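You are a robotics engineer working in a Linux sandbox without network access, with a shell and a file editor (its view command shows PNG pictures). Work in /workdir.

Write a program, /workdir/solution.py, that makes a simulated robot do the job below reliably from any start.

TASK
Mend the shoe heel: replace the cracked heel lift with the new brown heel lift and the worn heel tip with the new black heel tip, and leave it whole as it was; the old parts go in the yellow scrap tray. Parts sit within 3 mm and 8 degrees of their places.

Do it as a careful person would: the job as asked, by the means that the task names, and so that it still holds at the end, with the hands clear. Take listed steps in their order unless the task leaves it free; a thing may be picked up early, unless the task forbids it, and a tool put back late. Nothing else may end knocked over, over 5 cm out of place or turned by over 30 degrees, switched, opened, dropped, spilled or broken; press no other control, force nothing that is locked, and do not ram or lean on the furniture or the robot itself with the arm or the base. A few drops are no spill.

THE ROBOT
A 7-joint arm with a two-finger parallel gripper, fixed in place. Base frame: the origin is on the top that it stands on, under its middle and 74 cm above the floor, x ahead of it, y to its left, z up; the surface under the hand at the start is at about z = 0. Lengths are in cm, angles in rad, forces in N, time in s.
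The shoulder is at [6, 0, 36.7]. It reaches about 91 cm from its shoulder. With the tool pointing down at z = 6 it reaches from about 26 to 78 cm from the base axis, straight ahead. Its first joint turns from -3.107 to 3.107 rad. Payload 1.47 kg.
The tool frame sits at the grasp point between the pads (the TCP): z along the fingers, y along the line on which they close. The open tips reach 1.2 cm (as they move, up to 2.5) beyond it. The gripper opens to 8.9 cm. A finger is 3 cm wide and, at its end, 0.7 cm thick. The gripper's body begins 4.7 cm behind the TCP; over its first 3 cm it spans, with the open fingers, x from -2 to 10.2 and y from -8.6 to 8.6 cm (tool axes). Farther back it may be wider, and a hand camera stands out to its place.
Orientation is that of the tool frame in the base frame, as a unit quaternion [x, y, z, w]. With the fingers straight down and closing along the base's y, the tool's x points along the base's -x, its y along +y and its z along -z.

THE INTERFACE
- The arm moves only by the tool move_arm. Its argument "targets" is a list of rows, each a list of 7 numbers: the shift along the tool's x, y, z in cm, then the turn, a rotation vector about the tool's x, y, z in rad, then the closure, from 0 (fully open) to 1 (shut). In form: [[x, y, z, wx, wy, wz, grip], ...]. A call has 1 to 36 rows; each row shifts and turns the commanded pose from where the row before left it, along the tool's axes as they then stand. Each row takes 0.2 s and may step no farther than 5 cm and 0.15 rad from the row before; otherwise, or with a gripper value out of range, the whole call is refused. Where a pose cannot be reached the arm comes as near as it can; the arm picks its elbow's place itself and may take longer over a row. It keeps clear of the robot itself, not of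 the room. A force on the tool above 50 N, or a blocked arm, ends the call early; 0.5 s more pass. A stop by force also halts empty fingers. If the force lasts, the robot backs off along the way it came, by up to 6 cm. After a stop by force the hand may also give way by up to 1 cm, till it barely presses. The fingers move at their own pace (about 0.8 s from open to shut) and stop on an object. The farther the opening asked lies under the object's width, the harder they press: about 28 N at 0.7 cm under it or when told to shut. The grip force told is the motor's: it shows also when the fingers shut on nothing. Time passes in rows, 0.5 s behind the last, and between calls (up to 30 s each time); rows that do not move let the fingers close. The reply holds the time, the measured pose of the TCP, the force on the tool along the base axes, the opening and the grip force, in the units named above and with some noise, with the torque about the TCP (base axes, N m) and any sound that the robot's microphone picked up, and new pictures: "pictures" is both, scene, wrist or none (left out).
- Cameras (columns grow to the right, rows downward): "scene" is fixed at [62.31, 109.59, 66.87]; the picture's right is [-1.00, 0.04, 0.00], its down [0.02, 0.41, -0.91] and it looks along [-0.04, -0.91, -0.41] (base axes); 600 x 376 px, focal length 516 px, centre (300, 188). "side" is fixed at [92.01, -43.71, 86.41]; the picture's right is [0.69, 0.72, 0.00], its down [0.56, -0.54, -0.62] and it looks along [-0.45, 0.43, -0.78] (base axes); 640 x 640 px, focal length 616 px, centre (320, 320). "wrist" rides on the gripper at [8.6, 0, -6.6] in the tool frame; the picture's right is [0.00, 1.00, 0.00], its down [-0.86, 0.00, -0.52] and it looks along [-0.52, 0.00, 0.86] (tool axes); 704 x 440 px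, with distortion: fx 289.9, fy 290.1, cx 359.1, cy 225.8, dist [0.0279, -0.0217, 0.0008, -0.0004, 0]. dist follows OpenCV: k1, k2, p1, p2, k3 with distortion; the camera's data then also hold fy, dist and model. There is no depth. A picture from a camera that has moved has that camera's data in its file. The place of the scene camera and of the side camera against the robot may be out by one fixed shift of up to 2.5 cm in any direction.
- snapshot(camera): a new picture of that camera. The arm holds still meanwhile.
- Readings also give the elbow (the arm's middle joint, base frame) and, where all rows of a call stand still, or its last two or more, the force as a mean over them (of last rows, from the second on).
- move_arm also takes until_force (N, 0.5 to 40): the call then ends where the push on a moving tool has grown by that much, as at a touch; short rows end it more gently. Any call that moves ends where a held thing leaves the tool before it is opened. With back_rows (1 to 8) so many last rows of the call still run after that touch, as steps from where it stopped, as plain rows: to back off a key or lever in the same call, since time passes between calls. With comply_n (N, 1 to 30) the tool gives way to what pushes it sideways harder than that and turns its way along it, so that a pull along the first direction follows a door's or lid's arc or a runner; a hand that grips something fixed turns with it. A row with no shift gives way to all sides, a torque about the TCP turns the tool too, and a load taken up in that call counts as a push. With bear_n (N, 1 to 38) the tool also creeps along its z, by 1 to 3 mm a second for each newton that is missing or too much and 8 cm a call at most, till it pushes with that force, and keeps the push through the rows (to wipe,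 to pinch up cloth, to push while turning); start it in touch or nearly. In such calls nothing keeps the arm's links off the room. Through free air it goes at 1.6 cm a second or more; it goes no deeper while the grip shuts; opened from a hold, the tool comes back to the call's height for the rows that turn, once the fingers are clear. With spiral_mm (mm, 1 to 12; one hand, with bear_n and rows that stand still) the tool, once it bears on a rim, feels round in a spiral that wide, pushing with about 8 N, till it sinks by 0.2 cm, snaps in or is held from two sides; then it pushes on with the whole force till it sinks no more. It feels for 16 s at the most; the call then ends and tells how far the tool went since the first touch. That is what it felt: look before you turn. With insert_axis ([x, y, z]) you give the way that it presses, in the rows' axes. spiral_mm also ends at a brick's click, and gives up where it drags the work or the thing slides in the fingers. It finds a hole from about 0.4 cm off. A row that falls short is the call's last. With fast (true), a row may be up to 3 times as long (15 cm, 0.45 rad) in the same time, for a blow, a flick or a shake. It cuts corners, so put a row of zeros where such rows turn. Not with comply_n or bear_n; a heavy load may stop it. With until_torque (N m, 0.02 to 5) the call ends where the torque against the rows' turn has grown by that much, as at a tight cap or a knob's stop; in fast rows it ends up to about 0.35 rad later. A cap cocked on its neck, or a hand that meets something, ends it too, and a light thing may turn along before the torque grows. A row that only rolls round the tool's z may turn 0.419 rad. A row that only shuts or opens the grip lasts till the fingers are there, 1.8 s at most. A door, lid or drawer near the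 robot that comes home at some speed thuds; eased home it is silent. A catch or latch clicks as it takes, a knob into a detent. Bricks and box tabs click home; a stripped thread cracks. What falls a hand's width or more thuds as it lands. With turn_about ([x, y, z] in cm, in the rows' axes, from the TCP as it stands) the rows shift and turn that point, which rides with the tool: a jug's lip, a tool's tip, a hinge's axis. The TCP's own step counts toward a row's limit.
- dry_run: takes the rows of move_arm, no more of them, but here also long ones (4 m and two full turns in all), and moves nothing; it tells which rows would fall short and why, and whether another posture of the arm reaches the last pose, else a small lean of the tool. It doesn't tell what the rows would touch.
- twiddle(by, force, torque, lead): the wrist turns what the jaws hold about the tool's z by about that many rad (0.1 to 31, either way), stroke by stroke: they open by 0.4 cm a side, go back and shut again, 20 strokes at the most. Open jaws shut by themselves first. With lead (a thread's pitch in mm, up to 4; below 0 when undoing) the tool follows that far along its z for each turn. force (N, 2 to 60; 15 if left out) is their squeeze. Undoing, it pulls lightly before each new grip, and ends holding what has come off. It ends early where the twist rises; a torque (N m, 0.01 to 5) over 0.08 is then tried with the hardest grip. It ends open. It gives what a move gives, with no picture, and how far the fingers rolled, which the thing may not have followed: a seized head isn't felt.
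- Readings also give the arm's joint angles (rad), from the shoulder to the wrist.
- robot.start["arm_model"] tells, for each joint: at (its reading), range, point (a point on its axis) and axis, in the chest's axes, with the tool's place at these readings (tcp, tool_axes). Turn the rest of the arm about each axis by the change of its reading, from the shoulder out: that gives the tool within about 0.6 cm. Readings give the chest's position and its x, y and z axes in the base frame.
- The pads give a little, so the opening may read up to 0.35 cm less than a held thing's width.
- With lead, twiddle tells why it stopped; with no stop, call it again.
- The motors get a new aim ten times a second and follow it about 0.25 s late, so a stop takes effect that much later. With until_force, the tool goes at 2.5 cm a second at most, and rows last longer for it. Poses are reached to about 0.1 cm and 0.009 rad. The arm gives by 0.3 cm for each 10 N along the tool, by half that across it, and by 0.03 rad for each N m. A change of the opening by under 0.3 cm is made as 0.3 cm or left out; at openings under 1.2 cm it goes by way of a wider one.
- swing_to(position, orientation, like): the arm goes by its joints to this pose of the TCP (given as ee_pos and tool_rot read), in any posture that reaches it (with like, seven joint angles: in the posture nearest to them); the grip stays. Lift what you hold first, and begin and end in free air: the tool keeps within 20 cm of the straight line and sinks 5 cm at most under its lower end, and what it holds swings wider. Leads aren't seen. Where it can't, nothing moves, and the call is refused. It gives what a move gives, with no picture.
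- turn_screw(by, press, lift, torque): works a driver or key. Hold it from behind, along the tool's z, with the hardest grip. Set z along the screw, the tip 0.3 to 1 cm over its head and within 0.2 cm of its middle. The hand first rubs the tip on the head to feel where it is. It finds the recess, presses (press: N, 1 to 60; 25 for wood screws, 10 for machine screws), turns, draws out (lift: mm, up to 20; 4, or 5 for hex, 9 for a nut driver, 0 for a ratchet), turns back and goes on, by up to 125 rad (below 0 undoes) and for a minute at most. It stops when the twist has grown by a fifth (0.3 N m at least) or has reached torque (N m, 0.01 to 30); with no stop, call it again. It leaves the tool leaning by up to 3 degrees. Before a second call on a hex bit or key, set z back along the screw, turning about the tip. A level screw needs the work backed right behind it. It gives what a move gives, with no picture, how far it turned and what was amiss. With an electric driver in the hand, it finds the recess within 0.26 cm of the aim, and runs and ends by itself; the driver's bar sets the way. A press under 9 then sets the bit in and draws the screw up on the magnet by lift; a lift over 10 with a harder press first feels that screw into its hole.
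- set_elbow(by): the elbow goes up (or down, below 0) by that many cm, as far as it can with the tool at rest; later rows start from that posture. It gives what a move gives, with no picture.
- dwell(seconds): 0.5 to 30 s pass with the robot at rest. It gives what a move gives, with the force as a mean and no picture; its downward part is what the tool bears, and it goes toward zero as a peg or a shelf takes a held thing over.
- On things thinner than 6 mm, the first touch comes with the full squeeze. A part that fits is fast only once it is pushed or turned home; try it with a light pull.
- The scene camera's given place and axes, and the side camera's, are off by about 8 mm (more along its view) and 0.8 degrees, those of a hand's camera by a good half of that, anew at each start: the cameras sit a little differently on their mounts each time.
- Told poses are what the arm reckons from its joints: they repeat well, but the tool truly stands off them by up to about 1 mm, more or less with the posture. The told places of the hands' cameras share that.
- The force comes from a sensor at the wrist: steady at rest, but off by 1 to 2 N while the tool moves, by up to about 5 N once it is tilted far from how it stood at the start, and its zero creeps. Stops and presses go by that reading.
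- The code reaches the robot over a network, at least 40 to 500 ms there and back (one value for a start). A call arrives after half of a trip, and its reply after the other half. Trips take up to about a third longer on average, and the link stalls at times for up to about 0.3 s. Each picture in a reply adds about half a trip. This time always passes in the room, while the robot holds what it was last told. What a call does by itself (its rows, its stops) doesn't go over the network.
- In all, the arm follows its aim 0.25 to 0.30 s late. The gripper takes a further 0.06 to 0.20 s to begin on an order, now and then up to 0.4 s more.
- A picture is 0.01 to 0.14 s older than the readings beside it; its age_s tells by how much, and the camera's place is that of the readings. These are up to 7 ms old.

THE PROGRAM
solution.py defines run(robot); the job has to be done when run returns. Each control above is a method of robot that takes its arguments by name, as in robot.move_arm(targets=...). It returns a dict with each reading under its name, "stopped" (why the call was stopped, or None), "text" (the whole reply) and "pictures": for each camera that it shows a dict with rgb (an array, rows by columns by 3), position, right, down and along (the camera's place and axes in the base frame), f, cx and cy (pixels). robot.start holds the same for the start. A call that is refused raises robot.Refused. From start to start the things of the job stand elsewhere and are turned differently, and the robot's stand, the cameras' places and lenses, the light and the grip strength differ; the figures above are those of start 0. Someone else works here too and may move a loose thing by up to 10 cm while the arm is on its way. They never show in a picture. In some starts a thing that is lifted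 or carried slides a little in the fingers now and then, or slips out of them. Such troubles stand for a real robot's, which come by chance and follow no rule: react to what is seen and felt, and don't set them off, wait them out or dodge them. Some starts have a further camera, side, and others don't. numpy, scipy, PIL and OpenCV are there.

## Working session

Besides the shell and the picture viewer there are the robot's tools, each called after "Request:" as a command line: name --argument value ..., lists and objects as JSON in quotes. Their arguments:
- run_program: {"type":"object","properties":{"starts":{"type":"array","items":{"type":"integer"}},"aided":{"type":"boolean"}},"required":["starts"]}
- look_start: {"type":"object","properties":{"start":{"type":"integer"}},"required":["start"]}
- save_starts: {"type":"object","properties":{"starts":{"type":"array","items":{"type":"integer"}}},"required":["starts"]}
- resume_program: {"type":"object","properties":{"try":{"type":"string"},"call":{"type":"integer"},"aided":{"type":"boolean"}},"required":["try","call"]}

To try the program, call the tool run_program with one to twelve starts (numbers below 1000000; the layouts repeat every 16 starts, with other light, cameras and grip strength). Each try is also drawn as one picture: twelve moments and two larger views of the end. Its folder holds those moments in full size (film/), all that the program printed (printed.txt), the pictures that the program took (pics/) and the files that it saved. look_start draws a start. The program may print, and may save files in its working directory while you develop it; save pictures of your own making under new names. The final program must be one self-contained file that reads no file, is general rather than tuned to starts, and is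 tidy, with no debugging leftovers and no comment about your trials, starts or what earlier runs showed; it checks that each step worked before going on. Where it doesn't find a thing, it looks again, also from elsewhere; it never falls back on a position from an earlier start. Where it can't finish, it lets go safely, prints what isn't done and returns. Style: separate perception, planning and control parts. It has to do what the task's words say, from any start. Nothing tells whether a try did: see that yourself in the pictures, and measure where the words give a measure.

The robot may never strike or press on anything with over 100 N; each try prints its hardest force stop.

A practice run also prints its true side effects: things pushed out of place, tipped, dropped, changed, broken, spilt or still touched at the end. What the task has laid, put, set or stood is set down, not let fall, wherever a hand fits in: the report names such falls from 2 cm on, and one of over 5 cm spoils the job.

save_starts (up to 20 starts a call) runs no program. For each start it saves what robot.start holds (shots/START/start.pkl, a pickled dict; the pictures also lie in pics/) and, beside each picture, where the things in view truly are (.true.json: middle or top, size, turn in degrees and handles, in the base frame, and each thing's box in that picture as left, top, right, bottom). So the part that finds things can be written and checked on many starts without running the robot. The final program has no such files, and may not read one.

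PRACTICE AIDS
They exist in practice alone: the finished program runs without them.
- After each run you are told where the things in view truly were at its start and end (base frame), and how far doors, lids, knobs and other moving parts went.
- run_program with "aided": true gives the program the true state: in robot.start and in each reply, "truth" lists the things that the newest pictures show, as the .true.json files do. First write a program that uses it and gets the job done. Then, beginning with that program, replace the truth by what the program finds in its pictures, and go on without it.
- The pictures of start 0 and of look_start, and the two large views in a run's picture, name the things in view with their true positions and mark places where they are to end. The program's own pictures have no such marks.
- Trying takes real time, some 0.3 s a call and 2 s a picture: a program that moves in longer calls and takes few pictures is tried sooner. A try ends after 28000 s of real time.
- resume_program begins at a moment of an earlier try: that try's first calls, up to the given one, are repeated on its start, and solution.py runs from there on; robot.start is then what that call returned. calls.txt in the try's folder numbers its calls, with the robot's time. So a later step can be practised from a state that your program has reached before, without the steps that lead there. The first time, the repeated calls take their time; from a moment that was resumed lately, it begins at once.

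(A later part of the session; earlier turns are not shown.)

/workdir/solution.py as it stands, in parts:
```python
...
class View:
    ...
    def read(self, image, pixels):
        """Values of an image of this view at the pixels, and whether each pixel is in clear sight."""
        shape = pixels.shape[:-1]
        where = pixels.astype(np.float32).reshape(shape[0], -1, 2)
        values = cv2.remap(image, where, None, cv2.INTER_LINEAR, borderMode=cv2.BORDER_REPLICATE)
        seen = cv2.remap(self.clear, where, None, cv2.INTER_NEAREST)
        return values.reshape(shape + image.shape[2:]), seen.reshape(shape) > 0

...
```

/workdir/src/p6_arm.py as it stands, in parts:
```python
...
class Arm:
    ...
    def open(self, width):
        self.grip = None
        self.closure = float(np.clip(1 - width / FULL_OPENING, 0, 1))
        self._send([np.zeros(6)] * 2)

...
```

```bash
cd /workdir; wc -l src/*.py solution.py; cat src/p6_arm.py; python - <<'E'
import ast,builtins
src=open('solution.py').read(); t=ast.parse(src)
defined={n.id for n in ast.walk(t) if isinstance(n,ast.Name) and isinstance(n.ctx,ast.Store)}|{n.name for n in ast.walk(t) if isinstance(n,(ast.FunctionDef,ast.ClassDef))}|{a.arg for n in ast.walk(t) if isinstance(n,ast.arguments) for a in n.args+n.kwonlyargs+[x for x in (n.vararg,n.kwarg) if x]}|{(a.asname or a.name) for n in ast.walk(t) if isinstance(n,(ast.Import,ast.ImportFrom)) for a in n.names}|{n.name for n in ast.walk(t) if isinstance(n,ast.ExceptHandler)}
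print('undefined',{n.id for n in ast.walk(t) if isinstance(n,ast.Name)}-defined-set(dir(builtins)))
E
```

```text
   150 src/p1_base.py
   180 src/p2_see.py
   290 src/p3_fit.py
    76 src/p4_room.py
   275 src/p5_plan.py
   179 src/p6_arm.py
   405 src/p7_job.py
  1615 solution.py
  3170 total

# ==================================================================================================
# Control
# ==================================================================================================

class Dropped(Exception):
    """The held part has left the fingers."""


class Arm:
    """Moves the tool through poses in the base frame, and notices when a held part is lost."""

    def __init__(self, robot):
        self.robot = robot
        self.mount = np.zeros(6)
        self.board = np.zeros((0, 3))   # points on what stands taller than the travelling height
        self.grip, self.held_width = None, 0.0
        self._read(robot.start)
        self.aim, self.aim_axes = self.tcp.copy(), self.axes.copy()
        self.closure = float(np.clip(1 - self.opening / FULL_OPENING, 0, 1))

    def _read(self, reply):
        self.tcp = np.array(reply["ee_pos"], float)
        self.axes = Rotation.from_quat(reply["tool_rot"]).as_matrix()
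        self.force = np.array(reply["wrist_force"], float)
        self.opening = float(reply["opening"])
        self.joints = np.array(reply["joint angles"], float)
        self.stopped = reply.get("stopped")
        self.heard = " ".join(line for line in reply.get("text", "").splitlines() if line.startswith("heard"))

    @property
    def hand(self):
        """The commanded pose."""
        closing, fingers = self.aim_axes[:, 1], self.aim_axes[:, 2]
        yaw = np.arctan2(closing[0], -closing[1])
        return Hand(self.aim.copy(), yaw, np.arctan2(fingers @ heading(yaw), -fingers[2]), self.opening)

    @property
    def held(self):
        """Where the held part is."""
        return self.grip.fit(self.tcp, self.axes)

    def _send(self, rows, guard=None):
        """Runs rows of shift and turn, and keeps track of the commanded pose."""
        start = self.aim.copy()
        options = {} if guard is None else {"until_force": float(guard)}
        self._read(self.robot.move_arm(targets=[[*map(float, row), self.closure] for row in rows], **options))
        for row in rows:
            self.aim = self.aim + self.aim_axes @ row[:3]
            self.aim_axes = self.aim_axes @ Rotation.from_rotvec(row[3:]).as_matrix()
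        way = self.aim - start
        if self.stopped and "on the row" in self.stopped and way @ way > 1e-9:
            self.aim = start + way * ((self.tcp - start) @ way) / (way @ way)
        elif self.stopped:
            self.aim, self.aim_axes = self.tcp.copy(), self.axes.copy()
        if np.linalg.norm(self.force) < 2.5:
            lag = self.tcp - self.aim
            self.aim += lag - np.clip(lag, -0.09, 0.09)
            lag = Rotation.from_matrix(self.axes @ self.aim_axes.T).as_rotvec()
            self.aim_axes = Rotation.from_rotvec(lag - np.clip(lag, -0.007, 0.007)).as_matrix() @ self.aim_axes
        if self.grip and (self.opening < self.held_width - 0.9 or "left the tool" in (self.stopped or "")):
            raise Dropped

    def move(self, target, step=3.0, guard=None):
        """Goes straight to a pose, turning the way that the last joint allows. False if stopped."""
        now = self.hand
        roll = self.joints[6] + wrap(bearing(now.tcp) - now.yaw - self.joints[6])
        turn = wrap(bearing(target.tcp) - bearing(now.tcp)) - (wrap(bearing(target.tcp) - target.yaw) - roll)
        if abs(wrap(turn)) < 0.3:
            turn = wrap(turn)
        swing = np.hypot(turn, target.lean - now.lean)
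        count = max(1, int(np.ceil(max(np.linalg.norm(target.tcp - now.tcp) / step, swing / 0.13) - 1e-6)))
        rows, tcp, axes = [], self.aim, self.aim_axes
        for share in np.arange(1, count + 1) / count:
            ahead = Hand(now.tcp + share * (target.tcp - now.tcp), now.yaw + share * turn,
                         now.lean + share * (target.lean - now.lean))
            ahead = within_reach(ahead, spare=0.3)
            rows.append(np.r_[(ahead.tcp - tcp) @ axes, Rotation.from_matrix(axes.T @ ahead.axes).as_rotvec()])
            tcp, axes = ahead.tcp, ahead.axes
        rows.append(np.zeros(6))
        for first in range(0, len(rows), 36):
            self._send(rows[first:first + 36], guard)
            if self.stopped:
                return False
        return True

    def shift(self, offset, step=3.0, guard=None):
        return self.move(self.hand.shifted(offset), step, guard)

    def is_at(self, hand):
        return np.linalg.norm(self.tcp - hand.tcp) < 0.35

    def rise(self, height=TRAVEL_HEIGHT):
        """Draws back along the fingers, if the tool is lower than the height."""
        if self.aim[2] < height - 0.3:
            self.move(self.hand.raised_to(height), step=2.0)

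    def unwind(self):
        """High over the table, swings the arm into its usual posture, with the elbow on top."""
        hand = within_reach(Hand(at_height(self.aim, SURVEY_HEIGHT), self.hand.yaw), spare=4.0)
        self.move(hand)
        outward = bearing(hand.tcp)
        try:
            self._read(self.robot.swing_to(position=hand.tcp.tolist(),
                                           orientation=Rotation.from_matrix(hand.axes).as_quat().tolist(),
                                           like=[outward, 0.3, 0.0, 2.0, 0.0, 1.0, wrap(outward - hand.yaw)]))
        except self.robot.Refused:
            return
        self.aim, self.aim_axes = self.tcp.copy(), self.axes.copy()

    def fly(self, target):
        """Goes over everything on the table to a pose that is at least at travelling height."""
        self.rise()
        if abs(self.joints[2]) > 1.5 and not self.grip:
            self.unwind()
        height = passing_height(self.aim, target.tcp, self.board)
        self.rise(height)
        if target.tcp[2] < height - 0.3:
            self.move(within_reach(target.raised_to(height)))
        return self.move(target) and self.is_at(target)

    def travel(self, target):
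        """Flies to a pose, or to above it and then down along the fingers, feeling for anything in the
        way. False if it did not get there."""
        above = target.raised_to(max(target.tcp[2], TRAVEL_HEIGHT))
        if not self.fly(above):
            self.unwind()
            if not self.fly(above):
                return False
        return self.is_at(target) or self.move(target, step=0.5, guard=7.0) and self.is_at(target)

    def lower(self, distance, guard):
        """Sinks gently until something is touched. False if nothing is within the distance."""
        return not self.shift(-distance * UP, step=0.1, guard=guard)

    def open(self, width):
        self.grip = None
        self.closure = float(np.clip(1 - width / FULL_OPENING, 0, 1))
        self._send([np.zeros(6)] * 2)

    def shut(self):
        self.open(0.0)

    def hold(self, grip):
        self.grip, self.held_width = grip, self.opening

    def touch(self, point, yaw):
        """The height of a surface near a point, felt with the shut fingers; None if none is felt."""
        self.shut()
        reach = finger_reach(0.0)
        if not (self.travel(Hand(point + (reach + 1.2) * UP, yaw)) and self.lower(2.4, guard=3.0)):
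            return None
        return self.tcp[2] - reach

    def strain(self, sign, limit, sound):
        """Pulls up (sign 1) or presses down (-1) harder step by step, giving way to side forces,
        until the sound is heard or the force falls away. False if the limit comes first."""
        start, peak = self.aim[2], 0.0
        while abs(self.aim[2] - start) < 3.5:
            load = -sign * self.force[2]
            if load > limit:
                return False
            if peak > 6.0 and load < 0.4 * peak or sign > 0 and load < 3.0 and self.tcp[2] - start > 0.7:
                return True
            peak = max(peak, load)
            aside = np.clip(self.force / 60, -0.15, 0.15) * (np.abs(self.force) > 2.0) * (1, 1, 0)
            finished = self.shift(aside + sign * (0.2 if load < limit - 8 else 0.1) * UP)
            if sound in self.heard:
                return True
            if not finished:
                return False
        return False

    def look(self):
        """A picture from the hand camera, with the fingers marked as hiding what is behind them."""
        view = View(self.robot.snapshot(camera="wrist")["pictures"]["wrist"], self.mount)
        view.hide_fingers(self.tcp, self.axes, self.opening, 0.15 if self.mount.any() else 0.5)
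        return view

undefined set()
```

Request:
run_program --starts '[47,52,55,63,71,62,69,72,60,64,65,79]' --aided true

```text
start 47: the program ran to its end; ended at 537 s after 222 calls; force stops 0; side effects: none; picture: runs/020_start47/film.png
truly, at the start (base frame, cm): beige heel lift middle [58.9, 17.0, 10.1], turned 180.0 degrees; brown heel lift middle [71.8, 24.7, 0.5], turned 91.0 degrees; cream heel lift middle [58.9, 17.0, 11.9], turned 180.0 degrees; black heel tip middle [52.6, 25.1, 0.5], turned -6.0 degrees; cracked heel lift middle [58.9, 17.0, 11.0], turned 180.0 degrees; worn heel tip middle [58.9, 17.0, 12.8], turned 180.0 degrees; heel scrap top [42.8, 7.8, 0.4], turned 161.0 degrees
truly, at the end (base frame, cm): beige heel lift middle [58.9, 17.0, 10.1], turned -180.0 degrees; brown heel lift middle [59.0, 17.0, 11.0], turned 180.0 degrees; cream heel lift middle [59.0, 17.0, 11.9], turned -180.0 degrees; black heel tip middle [58.9, 17.0, 12.8], turned -180.0 degrees; cracked heel lift middle [42.1, 4.5, 0.9], turned 56.0 degrees; worn heel tip middle [44.5, 11.2, 0.9], turned 41.0 degrees; heel scrap top [42.8, 7.8, 0.4], turned 161.0 degrees; yellow scrap tray middle [42.8, 7.8, 1.3], turned 161.0 degrees; leaflet middle [67.7, -21.5, 13.3], turned -178.0 degrees
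The heel is mended.
calls 222 time 536.4

start 52: the program ran to its end; ended at 500 s after 208 calls; force stops 0; side effects: none; picture: runs/020_start52/film.png
truly, at the start (base frame, cm): beige heel lift middle [67.8, -1.3, 10.1], turned 135.0 degrees; brown heel lift middle [61.6, 13.3, 0.5], turned 98.0 degrees; cream heel lift middle [67.8, -1.3, 11.9], turned 135.0 degrees; black heel tip middle [52.3, 23.2, 0.5], turned 94.0 degrees; cracked heel lift middle [67.8, -1.3, 11.0], turned 135.0 degrees; worn heel tip middle [67.8, -1.4, 12.8], turned 135.0 degrees; heel scrap top [51.0, 1.0, 0.4], turned 119.0 degrees; leaflet middle [42.4, -24.5, 13.3], turned 127.0 degrees; yellow scrap tray middle [51.0, 1.0, 1.3], turned 119.0 degrees
truly, at the end (base frame, cm): beige heel lift middle [67.8, -1.4, 10.1], turned 135.0 degrees; brown heel lift middle [67.9, -1.4, 11.0], turned 135.0 degrees; cream heel lift middle [67.8, -1.3, 11.9], turned 135.0 degrees; black heel tip middle [67.8, -1.4, 12.8], turned 135.0 degrees; cracked heel lift middle [47.9, -1.3, 0.9], turned -135.0 degrees; worn heel tip middle [54.5, 2.6, 0.9], turned -15.0 degrees; heel scrap top [51.0, 1.0, 0.4], turned 119.0 degrees; yellow scrap tray middle [51.0, 1.0, 1.3], turned 119.0 degrees; leaflet middle [42.4, -24.5, 13.3], turned 127.0 degrees
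The heel is mended.
calls 208 time 499.7

start 55: the program ran to its end; ended at 500 s after 247 calls; force stops 0; side effects: none; picture: runs/020_start55/film.png
truly, at the start (base frame, cm): beige heel lift middle [46.6, -36.7, 10.1], turned 135.0 degrees; brown heel lift middle [56.8, -35.3, 0.5], turned -81.0 degrees; cream heel lift middle [46.6, -36.7, 11.9], turned 135.0 degrees; black heel tip middle [30.3, -20.4, 0.5], turned 107.0 degrees; cracked heel lift middle [46.6, -36.7, 11.0], turned 135.0 degrees; worn heel tip middle [46.6, -36.7, 12.8], turned 135.0 degrees; heel scrap top [35.1, -36.1, 0.4], turned 152.0 degrees
truly, at the end (base frame, cm): beige heel lift middle [46.7, -36.7, 10.1], turned 135.0 degrees; brown heel lift middle [46.6, -36.7, 11.0], turned 134.0 degrees; cream heel lift middle [46.5, -36.7, 11.9], turned 135.0 degrees; black heel tip middle [46.6, -36.7, 12.8], turned 136.0 degrees; cracked heel lift middle [34.0, -39.2, 0.9], turned 46.0 degrees; worn heel tip middle [37.5, -32.8, 0.9], turned 16.0 degrees; heel scrap top [35.1, -36.2, 0.4], turned 152.0 degrees; yellow scrap tray middle [35.1, -36.2, 1.3], turned 152.0 degrees; leaflet middle [24.8, -64.7, 13.3], turned 120.0 degrees
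The brown heel lift slipped out of the fingers.
The heel is mended.
calls 247 time 500.4

start 63: the program ran to its end; ended at 468 s after 210 calls; force stops 0; side effects: none; picture: runs/020_start63/film.png
truly, at the start (base frame, cm): beige heel lift middle [58.9, 17.0, 10.1], turned 180.0 degrees; brown heel lift middle [71.8, 24.7, 0.5], turned 91.0 degrees; cream heel lift middle [58.9, 17.0, 11.9], turned 180.0 degrees; black heel tip middle [52.6, 25.1, 0.5], turned -6.0 degrees; cracked heel lift middle [58.9, 17.0, 11.0], turned 180.0 degrees; worn heel tip middle [58.9, 17.0, 12.8], turned 180.0 degrees; heel scrap top [42.8, 7.8, 0.4], turned 161.0 degrees; yellow scrap tray middle [42.8, 7.8, 1.3], turned 161.0 degrees
truly, at the end (base frame, cm): beige heel lift middle [58.9, 17.0, 10.1], turned -180.0 degrees; brown heel lift middle [58.9, 17.0, 11.0], turned 180.0 degrees; cream heel lift middle [59.0, 17.0, 11.9], turned -180.0 degrees; black heel tip middle [58.9, 17.0, 12.8], turned -180.0 degrees; cracked heel lift middle [42.0, 4.7, 0.9], turned 56.0 degrees; worn heel tip middle [44.4, 11.6, 0.9], turned 40.0 degrees; heel scrap top [42.8, 7.8, 0.4], turned 161.0 degrees; yellow scrap tray middle [42.8, 7.8, 1.3], turned 161.0 degrees; leaflet middle [67.7, -21.5, 13.3], turned -178.0 degrees
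The heel is mended.
calls 210 time 468.0

start 71: the program ran to its end; ended at 433 s after 197 calls; force stops 0; side effects: none; picture: runs/020_start71/film.png
truly, at the start (base frame, cm): beige heel lift middle [46.6, -36.7, 10.1], turned 135.0 degrees; brown heel lift middle [56.8, -35.3, 0.5], turned -81.0 degrees; cream heel lift middle [46.6, -36.7, 11.9], turned 135.0 degrees; black heel tip middle [30.3, -20.4, 0.5], turned 107.0 degrees; cracked heel lift middle [46.6, -36.7, 11.0], turned 135.0 degrees; worn heel tip middle [46.6, -36.7, 12.8], turned 135.0 degrees; heel scrap top [35.1, -36.1, 0.4], turned 152.0 degrees
truly, at the end (base frame, cm): beige heel lift middle [46.7, -36.7, 10.1], turned 135.0 degrees; brown heel lift middle [46.7, -36.7, 11.0], turned 135.0 degrees; cream heel lift middle [46.7, -36.7, 11.9], turned 135.0 degrees; black heel tip middle [46.6, -36.7, 12.8], turned 135.0 degrees; cracked heel lift middle [33.8, -39.4, 0.9], turned 47.0 degrees; worn heel tip middle [37.3, -32.9, 0.9], turned 17.0 degrees; heel scrap top [35.1, -36.2, 0.4], turned 152.0 degrees; yellow scrap tray middle [35.1, -36.2, 1.3], turned 152.0 degrees; leaflet middle [24.8, -64.7, 13.3], turned 120.0 degrees
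The heel is mended.
calls 197 time 432.6

start 62: the program ran to its end; ended at 410 s after 197 calls; force stops 0; side effects: none; picture: runs/020_start62/film.png
truly, at the start (base frame, cm): beige heel lift middle [67.8, -1.3, 10.1], turned 135.0 degrees; brown heel lift middle [77.8, 3.5, 0.5], turned -120.0 degrees; cream heel lift middle [67.8, -1.3, 11.9], turned 135.0 degrees; black heel tip middle [45.5, 19.7, 0.5], turned 69.0 degrees; cracked heel lift middle [67.8, -1.3, 11.0], turned 135.0 degrees; worn heel tip middle [67.8, -1.4, 12.8], turned 135.0 degrees; heel scrap top [56.5, -0.8, 0.4], turned 172.0 degrees; leaflet middle [41.3, -23.3, 13.3], turned 123.0 degrees
truly, at the end (base frame, cm): beige heel lift middle [67.9, -1.3, 10.1], turned 135.0 degrees; brown heel lift middle [67.9, -1.4, 11.0], turned 135.0 degrees; cream heel lift middle [67.8, -1.4, 11.9], turned 135.0 degrees; black heel tip middle [67.8, -1.4, 12.8], turned 135.0 degrees; cracked heel lift middle [57.5, 2.6, 0.9], turned -83.0 degrees; worn heel tip middle [56.4, -4.7, 0.9], turned -53.0 degrees; heel scrap top [56.5, -0.8, 0.4], turned 172.0 degrees; yellow scrap tray middle [56.5, -0.8, 1.3], turned 172.0 degrees; leaflet middle [41.3, -23.3, 13.3], turned 123.0 degrees
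The heel is mended.
calls 197 time 410.0

start 69: the program ran to its end; ended at 622 s after 301 calls; force stops 0; side effects: none; picture: runs/020_start69/film.png
truly, at the start (base frame, cm): beige heel lift middle [64.3, -4.9, 10.1], turned 135.0 degrees; brown heel lift middle [59.8, 10.3, 0.5], turned -12.0 degrees; cream heel lift middle [64.3, -4.9, 11.9], turned 135.0 degrees; black heel tip middle [68.6, 1.9, 0.5], turned 6.0 degrees; cracked heel lift middle [64.3, -4.9, 11.0], turned 135.0 degrees; worn heel tip middle [64.3, -4.9, 12.8], turned 135.0 degrees; heel scrap top [50.6, -2.4, 0.4], turned 139.0 degrees; leaflet middle [38.9, -32.2, 13.3], turned 118.0 degrees
truly, at the end (base frame, cm): beige heel lift middle [64.3, -4.9, 10.1], turned 135.0 degrees; brown heel lift middle [64.4, -4.9, 11.0], turned 135.0 degrees; cream heel lift middle [64.3, -4.9, 11.9], turned 134.0 degrees; black heel tip middle [64.7, -5.5, 13.2], turned 135.0 degrees; cracked heel lift middle [48.7, -5.1, 0.9], turned 35.0 degrees; worn heel tip middle [53.3, 0.4, 0.9], turned 20.0 degrees; heel scrap top [50.6, -2.4, 0.4], turned 139.0 degrees; yellow scrap tray middle [50.6, -2.4, 1.3], turned 139.0 degrees; leaflet middle [38.9, -32.2, 13.3], turned 118.0 degrees
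Stopped: the black heel tip could not be brought to its place. Not done: fit the black heel tip and press it home; check the heel and the tray.
calls 301 time 621.4

start 72: the program ran to its end; ended at 396 s after 202 calls; force stops 0; side effects: none; picture: runs/020_start72/film.png
truly, at the start (base frame, cm): beige heel lift middle [42.0, -43.9, 10.1], turned 90.0 degrees; brown heel lift middle [48.7, -40.6, 0.5], turned -62.0 degrees; cream heel lift middle [42.0, -43.9, 11.9], turned 90.0 degrees; black heel tip middle [50.2, -29.1, 0.5], turned -48.0 degrees; cracked heel lift middle [42.0, -43.9, 11.0], turned 90.0 degrees; worn heel tip middle [42.0, -43.9, 12.8], turned 90.0 degrees; heel scrap top [29.1, -29.4, 0.4], turned 92.0 degrees; leaflet middle [0.5, -39.2, 13.3], turned 74.0 degrees; yellow scrap tray middle [29.1, -29.4, 1.3], turned 92.0 degrees
truly, at the end (base frame, cm): beige heel lift middle [42.0, -43.9, 10.1], turned 90.0 degrees; brown heel lift middle [42.0, -43.9, 11.0], turned 90.0 degrees; cream heel lift middle [42.0, -43.9, 11.9], turned 90.0 degrees; black heel tip middle [42.0, -43.9, 12.8], turned 90.0 degrees; cracked heel lift middle [25.7, -29.8, 0.9], turned -12.0 degrees; worn heel tip middle [32.7, -29.5, 0.9], turned -27.0 degrees; heel scrap top [29.1, -29.4, 0.4], turned 92.0 degrees; yellow scrap tray middle [29.1, -29.4, 1.3], turned 92.0 degrees; leaflet middle [0.5, -39.2, 13.3], turned 74.0 degrees
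The heel is mended.
calls 202 time 395.9

start 60: the program ran to its end; ended at 392 s after 183 calls; force stops 0; side effects: none; picture: runs/020_start60/film.png
truly, at the start (base frame, cm): beige heel lift middle [71.3, -4.9, 10.1], turned 135.0 degrees; brown heel lift middle [59.5, 17.5, 0.5], turned -77.0 degrees; cream heel lift middle [71.4, -4.9, 11.9], turned 135.0 degrees; black heel tip middle [63.6, -18.9, 0.5], turned 114.0 degrees; cracked heel lift middle [71.3, -4.9, 11.0], turned 135.0 degrees; worn heel tip middle [71.4, -4.9, 12.8], turned 135.0 degrees; heel scrap top [53.7, 0.8, 0.4], turned 147.0 degrees; leaflet middle [36.4, -23.0, 13.3], turned 124.0 degrees; yellow scrap tray middle [53.7, 0.8, 1.3], turned 147.0 degrees
truly, at the end (base frame, cm): beige heel lift middle [71.4, -4.8, 10.1], turned 135.0 degrees; brown heel lift middle [71.3, -5.0, 11.0], turned 135.0 degrees; cream heel lift middle [71.4, -4.9, 11.9], turned 135.0 degrees; black heel tip middle [71.4, -4.9, 12.8], turned 136.0 degrees; cracked heel lift middle [56.3, 4.2, 0.9], turned 44.0 degrees; worn heel tip middle [52.1, -2.3, 0.9], turned -76.0 degrees; heel scrap top [53.7, 0.8, 0.4], turned 147.0 degrees; yellow scrap tray middle [53.7, 0.8, 1.3], turned 147.0 degrees; leaflet middle [36.4, -23.0, 13.3], turned 124.0 degrees
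The heel is mended.
calls 183 time 392.0

start 64: the program ran to its end; ended at 404 s after 184 calls; force stops 0; side effects: none; picture: runs/020_start64/film.png
truly, at the start (base frame, cm): beige heel lift middle [57.2, -4.9, 10.1], turned 135.0 degrees; brown heel lift middle [57.0, 5.2, 0.5], turned -22.0 degrees; cream heel lift middle [57.2, -4.9, 11.9], turned 135.0 degrees; black heel tip middle [40.9, 20.0, 0.5], turned -127.0 degrees; cracked heel lift middle [57.2, -4.9, 11.0], turned 135.0 degrees; worn heel tip middle [57.2, -4.9, 12.8], turned 135.0 degrees; heel scrap top [41.5, -3.0, 0.4], turned 135.0 degrees; leaflet middle [31.4, -36.1, 13.3], turned 122.0 degrees; yellow scrap tray middle [41.5, -3.0, 1.3], turned 135.0 degrees
truly, at the end (base frame, cm): beige heel lift middle [57.3, -4.9, 10.1], turned 135.0 degrees; brown heel lift middle [57.3, -4.9, 11.0], turned 135.0 degrees; cream heel lift middle [57.2, -5.0, 11.9], turned 135.0 degrees; black heel tip middle [57.2, -4.9, 12.8], turned 136.0 degrees; cracked heel lift middle [39.1, -5.4, 0.9], turned 30.0 degrees; worn heel tip middle [44.2, -0.4, 0.9], turned 15.0 degrees; heel scrap top [41.5, -3.0, 0.4], turned 135.0 degrees; yellow scrap tray middle [41.5, -3.0, 1.3], turned 135.0 degrees; leaflet middle [31.4, -36.1, 13.3], turned 122.0 degrees
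The heel is mended.
calls 184 time 403.9

start 65: the program ran to its end; ended at 398 s after 199 calls; force stops 0; side effects: none; picture: runs/020_start65/film.png
truly, at the start (base frame, cm): beige heel lift middle [64.3, -12.0, 10.1], turned 135.0 degrees; brown heel lift middle [54.4, -4.0, 0.5], turned -142.0 degrees; cream heel lift middle [64.3, -12.0, 11.9], turned 135.0 degrees; black heel tip middle [44.0, -3.2, 0.5], turned 158.0 degrees; cracked heel lift middle [64.3, -12.0, 11.0], turned 135.0 degrees; worn heel tip middle [64.3, -12.0, 12.8], turned 135.0 degrees; heel scrap top [51.5, -24.6, 0.4], turned 108.0 degrees
truly, at the end (base frame, cm): beige heel lift middle [64.3, -11.9, 10.1], turned 135.0 degrees; brown heel lift middle [64.4, -11.9, 11.0], turned 135.0 degrees; cream heel lift middle [64.3, -12.0, 11.9], turned 135.0 degrees; black heel tip middle [64.3, -12.0, 12.8], turned 135.0 degrees; cracked heel lift middle [48.7, -24.9, 0.9], turned 34.0 degrees; worn heel tip middle [55.1, -22.8, 0.9], turned 49.0 degrees; heel scrap top [51.5, -24.6, 0.4], turned 108.0 degrees; yellow scrap tray middle [51.5, -24.6, 1.3], turned 108.0 degrees; leaflet middle [29.8, -36.9, 13.3], turned 138.0 degrees
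The heel is mended.
calls 199 time 398.1

start 79: the program ran to its end; ended at 473 s after 213 calls; force stops 0; side effects: none; picture: runs/020_start79/film.png
truly, at the start (base frame, cm): beige heel lift middle [58.9, 17.0, 10.1], turned 180.0 degrees; brown heel lift middle [71.8, 24.7, 0.5], turned 91.0 degrees; cream heel lift middle [58.9, 17.0, 11.9], turned 180.0 degrees; black heel tip middle [52.6, 25.1, 0.5], turned -6.0 degrees; cracked heel lift middle [58.9, 17.0, 11.0], turned 180.0 degrees; worn heel tip middle [58.9, 17.0, 12.8], turned 180.0 degrees; heel scrap top [42.8, 7.8, 0.4], turned 161.0 degrees; yellow scrap tray middle [42.8, 7.8, 1.3], turned 161.0 degrees
truly, at the end (base frame, cm): beige heel lift middle [59.0, 17.0, 10.1], turned -180.0 degrees; brown heel lift middle [58.9, 16.9, 11.0], turned 180.0 degrees; cream heel lift middle [58.9, 16.9, 11.9], turned -180.0 degrees; black heel tip middle [58.9, 17.0, 12.8], turned -180.0 degrees; cracked heel lift middle [42.1, 4.8, 0.9], turned 56.0 degrees; worn heel tip middle [44.3, 11.4, 0.9], turned 41.0 degrees; heel scrap top [42.8, 7.8, 0.4], turned 161.0 degrees; yellow scrap tray middle [42.8, 7.8, 1.3], turned 161.0 degrees; leaflet middle [67.7, -21.5, 13.3], turned -178.0 degrees
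The heel is mended.
calls 213 time 472.9
```

```bash
cd /workdir; sed -n '/transfer  black/,$p' runs/020_start69/notes.txt | cut -c1-210 | head -120
```

```text
[134 t319]  transfer  black seat
[134 t319]   pick_up  black True
[134 t319]    locate  black
[137 t325]     find_parts -> {black:Fit([68.73  1.96  0.  ] 5.0 s0.88 v1.00)}
[137 t325]    locate -> Fit([68.73  1.96  0.  ] 5.0 s0.88 v1.00)
[137 t325]    plan_grasp -> (Hand([68.65  2.09  2.71] 90 -10), False)
[137 t325]    pinch  black Fit([68.73  1.96  0.  ] 5.0 s0.88 v1.00) Hand([68.65  2.09  2.71] 90 -10)
[141 t336]     find_near -> Fit([68.67  1.93  0.  ] 5.5 s0.86 v1.00) black exp Fit([68.73  1.96  0.  ] 5.0 s0.88 v1.00) truth [68.6, 1.9, 0.5] 6.0 0
[143 t341]     lower -> True tcp [68.56, 2.13, 2.37] F [-0.6, -0.1, 0.5]
[147 t348]    pinch -> True
[147 t348]    park  black
[147 t348]     set_down  Hand([ 58.56 -20.22   2.7 ] 109 -10) 0.00
[150 t363]      lower -> True tcp [58.37, -19.9, 2.72] F [-0.3, -0.4, 0.1]
[153 t369]     set_down -> True
[153 t369]    park -> True
[153 t369]    locate  black
[156 t378]     find_parts -> {black:Fit([ 58.54 -20.04   0.  ] 22.9 s1.00 v1.00)}
[156 t378]    locate -> Fit([ 58.54 -20.04   0.  ] 22.9 s1.00 v1.00)
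[156 t378]    plan_grasp -> (Hand([ 57.89 -20.31   2.52] 203 0), True)
[156 t378]    pinch  black Fit([ 58.54 -20.04   0.  ] 22.9 s1.00 v1.00) Hand([ 57.89 -20.31   2.52] 203 0)
[160 t388]     find_near -> Fit([ 58.6  -20.05   0.  ] 23.3 s1.00 v1.00) black exp Fit([ 58.54 -20.04   0.  ] 22.9 s1.00 v1.00) truth [58.5, -20.1, 0.5] 23.0 0
[162 t393]     lower -> True tcp [57.94, -20.25, 2.15] F [-0.4, 0.3, -0.1]
[166 t400]    pinch -> True
[166 t400]   pick_up -> True
[166 t400]   seat  black
[169 t406]    find_held -> Fit([64.35 -4.86 15.66] 134.6 s0.87 v0.54) black exp Fit([64.34 -4.85 15.71] 134.6 s0.00 v0.00) truth [64.4, -5.0, 16.2] 135.0 0
[171 t412]    lower -> True tcp [64.71, -5.3, 15.06] F [-1.8, 1.0, -1.0]
[174 t416]    shows_on_heel  black
[176 t417]     find_near -> Fit([64.54 -4.82 12.33] 134.0 s0.54 v1.00) black exp Fit([64.36 -4.83 12.33] 134.8 s0.00 v0.00) truth [64.5, -5.0, 13.2] 135.0 10
[178 t420]     find_near -> Fit([64.47 -4.96 12.33] 133.1 s0.48 v1.00) black exp Fit([64.36 -4.83 12.33] 134.8 s0.00 v0.00) truth [64.5, -5.0, 13.2] 135.0 10
[180 t425]     find_near -> Fit([64.66 -4.77 12.33] 133.1 s0.70 v1.00) black exp Fit([64.36 -4.83 12.33] 134.8 s0.00 v0.00) truth [64.5, -5.0, 13.2] 135.0 10
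[180 t425]    shows_on_heel -> False
[180 t425]   seat -> False
[180 t425]   take_off  black
[188 t439]    strain -> True tcp [64.81, -5.3, 15.68] F [-0.4, 0.0, -0.4]
[190 t441]   take_off -> True
[190 t441]   seat  black
[193 t444]    find_held -> Fit([64.08 -4.62 15.85] 134.8 s0.56 v0.57) black exp Fit([64.32 -4.86 15.74] 134.8 s0.00 v0.00) truth [64.5, -5.0, 16.7] 135.0 11
[195 t450]    lower -> True tcp [65.08, -5.53, 14.93] F [-0.3, 0.3, 0.6]
[198 t455]    shows_on_heel  black
[200 t456]     find_near -> Fit([64.55 -4.99 12.33] 136.5 s0.46 v1.00) black exp Fit([64.36 -4.83 12.33] 134.8 s0.00 v0.00) truth [64.8, -5.2, 13.3] 135.0 13
[202 t459]     find_near -> Fit([64.61 -5.2  12.33] 137.0 s0.54 v1.00) black exp Fit([64.36 -4.83 12.33] 134.8 s0.00 v0.00) truth [64.8, -5.2, 13.3] 135.0 13
[204 t464]     find_near -> Fit([64.82 -5.19 12.33] 132.7 s0.70 v1.00) black exp Fit([64.36 -4.83 12.33] 134.8 s0.00 v0.00) truth [64.8, -5.2, 13.3] 135.0 13
[204 t464]    shows_on_heel -> False
[204 t464]   seat -> False
[204 t464]   take_off  black
[212 t477]    strain -> True tcp [64.86, -5.3, 15.63] F [-0.2, 0.0, -0.9]
[214 t480]   take_off -> True
[214 t480]   seat  black
[217 t482]    find_held -> Fit([64.37 -4.84 15.72] 134.8 s0.00 v0.00) black exp Fit([64.37 -4.84 15.72] 134.8 s0.00 v0.00) truth [64.8, -5.3, 16.7] 135.0 13
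[219 t489]    lower -> True tcp [64.86, -5.32, 14.91] F [0.1, 0.2, -0.1]
[222 t494]    shows_on_heel  black
[224 t495]     find_near -> Fit([64.48 -5.01 12.33] 136.9 s0.45 v1.00) black exp Fit([64.36 -4.83 12.33] 134.8 s0.00 v0.00) truth [64.8, -5.3, 13.3] 135.0 13
[226 t498]     find_near -> Fit([64.7  -5.28 12.33] 132.7 s0.54 v1.00) black exp Fit([64.36 -4.83 12.33] 134.8 s0.00 v0.00) truth [64.8, -5.3, 13.3] 135.0 13
[228 t503]     find_near -> Fit([64.84 -5.16 12.33] 132.9 s0.64 v1.00) black exp Fit([64.36 -4.83 12.33] 134.8 s0.00 v0.00) truth [64.8, -5.3, 13.3] 135.0 13
[228 t503]    shows_on_heel -> False
[228 t503]   seat -> False
[228 t503]   take_off  black
[236 t516]    strain -> True tcp [64.8, -5.3, 15.61] F [-0.2, 0.1, -0.8]
[238 t519]   take_off -> True
[238 t519]   seat  black
[241 t521]    find_held -> Fit([64.32 -4.84 15.73] 134.8 s0.00 v0.00) black exp Fit([64.32 -4.84 15.73] 134.8 s0.00 v0.00) truth [64.7, -5.3, 16.7] 135.0 13
[243 t528]    lower -> True tcp [64.84, -5.3, 14.85] F [-0.6, 0.5, 0.6]
[246 t532]    shows_on_heel  black
[248 t534]     find_near -> Fit([64.56 -5.06 12.33] 132.1 s0.45 v1.00) black exp Fit([64.36 -4.83 12.33] 134.8 s0.00 v0.00) truth [64.6, -5.4, 13.2] 135.0 12
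[250 t537]     find_near -> Fit([64.65 -5.4  12.33] 136.5 s0.57 v1.00) black exp Fit([64.36 -4.83 12.33] 134.8 s0.00 v0.00) truth [64.6, -5.4, 13.2] 135.0 12
[252 t541]     find_near -> Fit([64.81 -5.29 12.33] 136.0 s0.52 v1.00) black exp Fit([64.36 -4.83 12.33] 134.8 s0.00 v0.00) truth [64.6, -5.4, 13.2] 135.0 12
[252 t541]    shows_on_heel -> False
[252 t541]   seat -> False
[252 t541]   take_off  black
[260 t555]    strain -> True tcp [64.79, -5.39, 15.61] F [0.2, 0.1, -1.1]
[262 t558]   take_off -> True
[262 t558]   seat  black
[265 t560]    find_held -> Fit([64.32 -4.87 15.72] 134.8 s0.00 v0.00) black exp Fit([64.32 -4.87 15.72] 134.8 s0.00 v0.00) truth [64.7, -5.4, 16.7] 135.0 13
[267 t567]    lower -> True tcp [64.81, -5.42, 14.89] F [-0.5, 0.0, -0.2]
[270 t572]    shows_on_heel  black
[272 t573]     find_near -> Fit([64.63 -5.03 12.33] 137.2 s0.45 v1.00) black exp Fit([64.36 -4.83 12.33] 134.8 s0.00 v0.00) truth [64.9, -5.2, 13.2] 135.0 12
[274 t576]     find_near -> Fit([64.85 -5.26 12.33] 133.7 s0.59 v1.00) black exp Fit([64.36 -4.83 12.33] 134.8 s0.00 v0.00) truth [64.9, -5.2, 13.2] 135.0 12
[276 t580]     find_near -> Fit([64.95 -5.11 12.33] 133.9 s0.75 v1.00) black exp Fit([64.36 -4.83 12.33] 134.8 s0.00 v0.00) truth [64.9, -5.2, 13.2] 135.0 12
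[276 t580]    shows_on_heel -> False
[276 t580]   seat -> False
[276 t580]   take_off  black
[284 t594]    strain -> True tcp [64.76, -5.36, 15.6] F [-0.1, 0.4, -1.1]
[286 t596]   take_off -> True
[286 t596]   seat  black
[289 t599]    find_held -> Fit([64.31 -4.84 15.74] 134.8 s0.00 v0.00) black exp Fit([64.31 -4.84 15.74] 134.8 s0.00 v0.00) truth [64.7, -5.4, 16.7] 135.0 11
[291 t606]    lower -> True tcp [64.82, -5.38, 14.89] F [0.0, 0.7, 0.3]
[294 t610]    shows_on_heel  black
[296 t611]     find_near -> Fit([64.56 -5.13 12.33] 134.0 s0.52 v1.00) black exp Fit([64.36 -4.83 12.33] 134.8 s0.00 v0.00) truth [64.7, -5.5, 13.2] 135.0 12
[298 t614]     find_near -> Fit([64.67 -5.48 12.33] 136.2 s0.75 v1.00) black exp Fit([64.36 -4.83 12.33] 134.8 s0.00 v0.00) truth [64.7, -5.5, 13.2] 135.0 12
[300 t619]     find_near -> Fit([64.81 -5.35 12.33] 136.2 s0.52 v1.00) black exp Fit([64.36 -4.83 12.33] 134.8 s0.00 v0.00) truth [64.7, -5.5, 13.2] 135.0 12
[300 t619]    shows_on_heel -> False
[300 t619]   seat -> False
[300 t619]  transfer raised Stuck('the black heel tip could not be brought to its place')
[300 t619] fit_tip raised Stuck('the black heel tip could not be brought to its place')
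[300 t619] withdraw 
```

```bash
cd /workdir; sed -n '/transfer  brown/,/transfer  cream seat/p' runs/020_start55/notes.txt | cut -c1-210; grep -c unwind runs/020_*/notes.txt; grep -h "plan_drag\|plan_grasp" runs/020_*/notes.txt | grep -v True
```

```text
[83 t172] transfer  brown seat
[83 t172]  pick_up  brown True
[83 t172]   locate  brown
[86 t181]    find_parts -> {brown:Fit([ 57.03 -35.12   0.  ] -79.7 s0.57 v1.00)}
[88 t183]    find_parts -> {brown:Fit([ 56.91 -35.15   0.  ] -80.2 s0.40 v1.00)}
[88 t183]   locate -> Fit([ 56.91 -35.15   0.  ] -80.2 s0.40 v1.00)
[88 t183]   plan_grasp -> (Hand([ 57.48 -34.93   2.65] 15 -10), False)
[88 t183]   pinch  brown Fit([ 56.91 -35.15   0.  ] -80.2 s0.40 v1.00) Hand([ 57.48 -34.93   2.65] 15 -10)
[92 t193]    find_near -> Fit([ 56.84 -35.28   0.  ] -79.9 s0.68 v1.00) brown exp Fit([ 56.91 -35.15   0.  ] -80.2 s0.40 v1.00) truth [56.8, -35.3, 0.5] -81.0 0
[94 t198]    lower -> True tcp [57.59, -35.08, 2.31] F [-0.1, -0.1, 0.4]
[98 t204]   pinch raised Dropped()
[98 t204]  pick_up raised Dropped()
[98 t204]  lose  brown Fit([ 58.62 -34.87  10.42] -79.9 s0.00 v0.00)
[99 t206]  pick_up  brown True
[99 t206]   locate  brown
[103 t211]    find_parts -> {brown:Fit([ 57.16 -34.81   0.  ] -82.1 s0.44 v1.00)}
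[103 t211]   locate -> Fit([ 57.16 -34.81   0.  ] -82.1 s0.44 v1.00)
[103 t211]   plan_grasp -> (Hand([ 57.74 -34.62   2.65] 13 -10), False)
[103 t211]   pinch  brown Fit([ 57.16 -34.81   0.  ] -82.1 s0.44 v1.00) Hand([ 57.74 -34.62   2.65] 13 -10)
[107 t222]    find_near -> Fit([ 57.16 -34.93   0.  ] -81.7 s0.76 v1.00) brown exp Fit([ 57.16 -34.81   0.  ] -82.1 s0.44 v1.00) truth [57.0, -35.0, 0.5] -82.0 0
[109 t227]    lower -> True tcp [57.84, -34.69, 2.31] F [0.4, 0.1, 0.6]
[113 t234]   pinch -> True
[113 t234]   park  brown
[113 t234]    set_down  Hand([ 19.57 -29.31   2.77] 74 -10) 0.00
[116 t249]     lower -> True tcp [19.71, -29.05, 2.74] F [0.0, -0.5, 0.0]
[119 t255]    set_down -> True
[119 t255]   park -> True
[119 t255]   locate  brown
[123 t265]    find_parts -> {black:Fit([ 30.47 -20.33   0.  ] 108.1 s1.00 v1.00), brown:Fit([ 19.58 -29.79   0.  ] -20.7 s0.96 v1.00)}
[123 t265]   locate -> Fit([ 19.58 -29.79   0.  ] -20.7 s0.96 v1.00)
[123 t265]   plan_grasp -> (Hand([ 18.93 -29.54   2.48] 159 0), True)
[123 t265]   pinch  brown Fit([ 19.58 -29.79   0.  ] -20.7 s0.96 v1.00) Hand([ 18.93 -29.54   2.48] 159 0)
[127 t275]    find_near -> Fit([ 19.62 -29.84   0.  ] -20.0 s0.88 v1.00) brown exp Fit([ 19.58 -29.79   0.  ] -20.7 s0.96 v1.00) truth [19.5, -29.8, 0.5] -21.0 0
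[129 t280]    lower -> True tcp [18.99, -29.61, 2.1] F [-0.1, 0.1, -0.3]
[133 t286]   pinch -> True
[133 t286]  pick_up -> True
[133 t286]  seat  brown
[136 t293]   find_held -> Fit([ 46.59 -36.41  15.78] 135.4 s1.00 v0.68) brown exp Fit([ 46.76 -36.58  15.81] 135.4 s0.00 v0.00) truth [46.6, -36.4, 16.2] 135.0 0
[138 t298]   lower -> True tcp [47.44, -37.29, 15.32] F [-0.3, 0.5, -0.7]
[140 t300]   find_held -> Fit([ 46.81 -36.64  15.78] 135.4 s1.00 v0.68) brown exp Fit([ 46.8  -36.64  15.78] 135.4 s0.00 v0.00) truth [46.8, -36.6, 16.2] 135.0 0
[142 t311]   lower -> True tcp [47.27, -37.24, 13.09] F [-0.2, -2.3, -0.2]
[145 t315]   shows_on_heel  brown
[147 t316]    find_near -> Fit([ 46.71 -36.62  10.55] 134.1 s0.84 v1.00) brown exp Fit([ 46.75 -36.66  10.55] 135.4 s0.00 v0.00) truth [46.6, -36.6, 11.0] 134.0 0
[147 t316]   shows_on_heel -> True
[147 t316]  seat -> True
[147 t316] transfer  cream seat
runs/020_start47/notes.txt:0
runs/020_start52/notes.txt:0
runs/020_start55/notes.txt:0
runs/020_start60/notes.txt:1
runs/020_start62/notes.txt:0
runs/020_start63/notes.txt:0
runs/020_start64/notes.txt:0
runs/020_start65/notes.txt:1
runs/020_start69/notes.txt:0
runs/020_start71/notes.txt:0
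runs/020_start72/notes.txt:0
runs/020_start79/notes.txt:0
[84 t201]   plan_grasp -> (None, False)
[84 t201]    plan_drag -> (Hand([72.02 25.18  3.76] 120 -25), [-1.04  3.86  0.  ])
[94 t230]   plan_grasp -> (Hand([70.82 28.28  2.48] 91 0), False)
[102 t247]   plan_grasp -> (None, False)
[102 t247]    plan_drag -> (Hand([75.37 25.99  3.76] 140 -25), [-3.86  1.04  0.  ])
[112 t277]   plan_grasp -> (Hand([71.16 26.77  2.48] 94 0), False)
[95 t233]   plan_grasp -> (Hand([66.31  8.05  2.48] 98 0), False)
[88 t183]   plan_grasp -> (Hand([ 57.48 -34.93   2.65] 15 -10), False)
[103 t211]   plan_grasp -> (Hand([ 57.74 -34.62   2.65] 13 -10), False)
[87 t174]   plan_grasp -> (Hand([78.05  3.74  2.71] 60 10), False)
[89 t196]   plan_grasp -> (None, False)
[89 t196]    plan_drag -> (Hand([72.03 24.45  3.76] 120 -25), [-1.04  3.86  0.  ])
[99 t224]   plan_grasp -> (Hand([70.82 28.58  2.48] 92 0), False)
[137 t325]    plan_grasp -> (Hand([68.65  2.09  2.71] 90 -10), False)
[86 t190]   plan_grasp -> (Hand([ 57.33 -35.05   2.65] 14 -10), False)
[86 t167]   plan_grasp -> (Hand([ 49.12 -40.21   2.67] 29 -10), False)
[84 t185]   plan_grasp -> (None, False)
[84 t185]    plan_drag -> (Hand([71.83 25.35  3.76] 120 -25), [-1.04  3.86  0.  ])
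[94 t212]   plan_grasp -> (Hand([70.68 28.5   2.48] 91 0), False)
```

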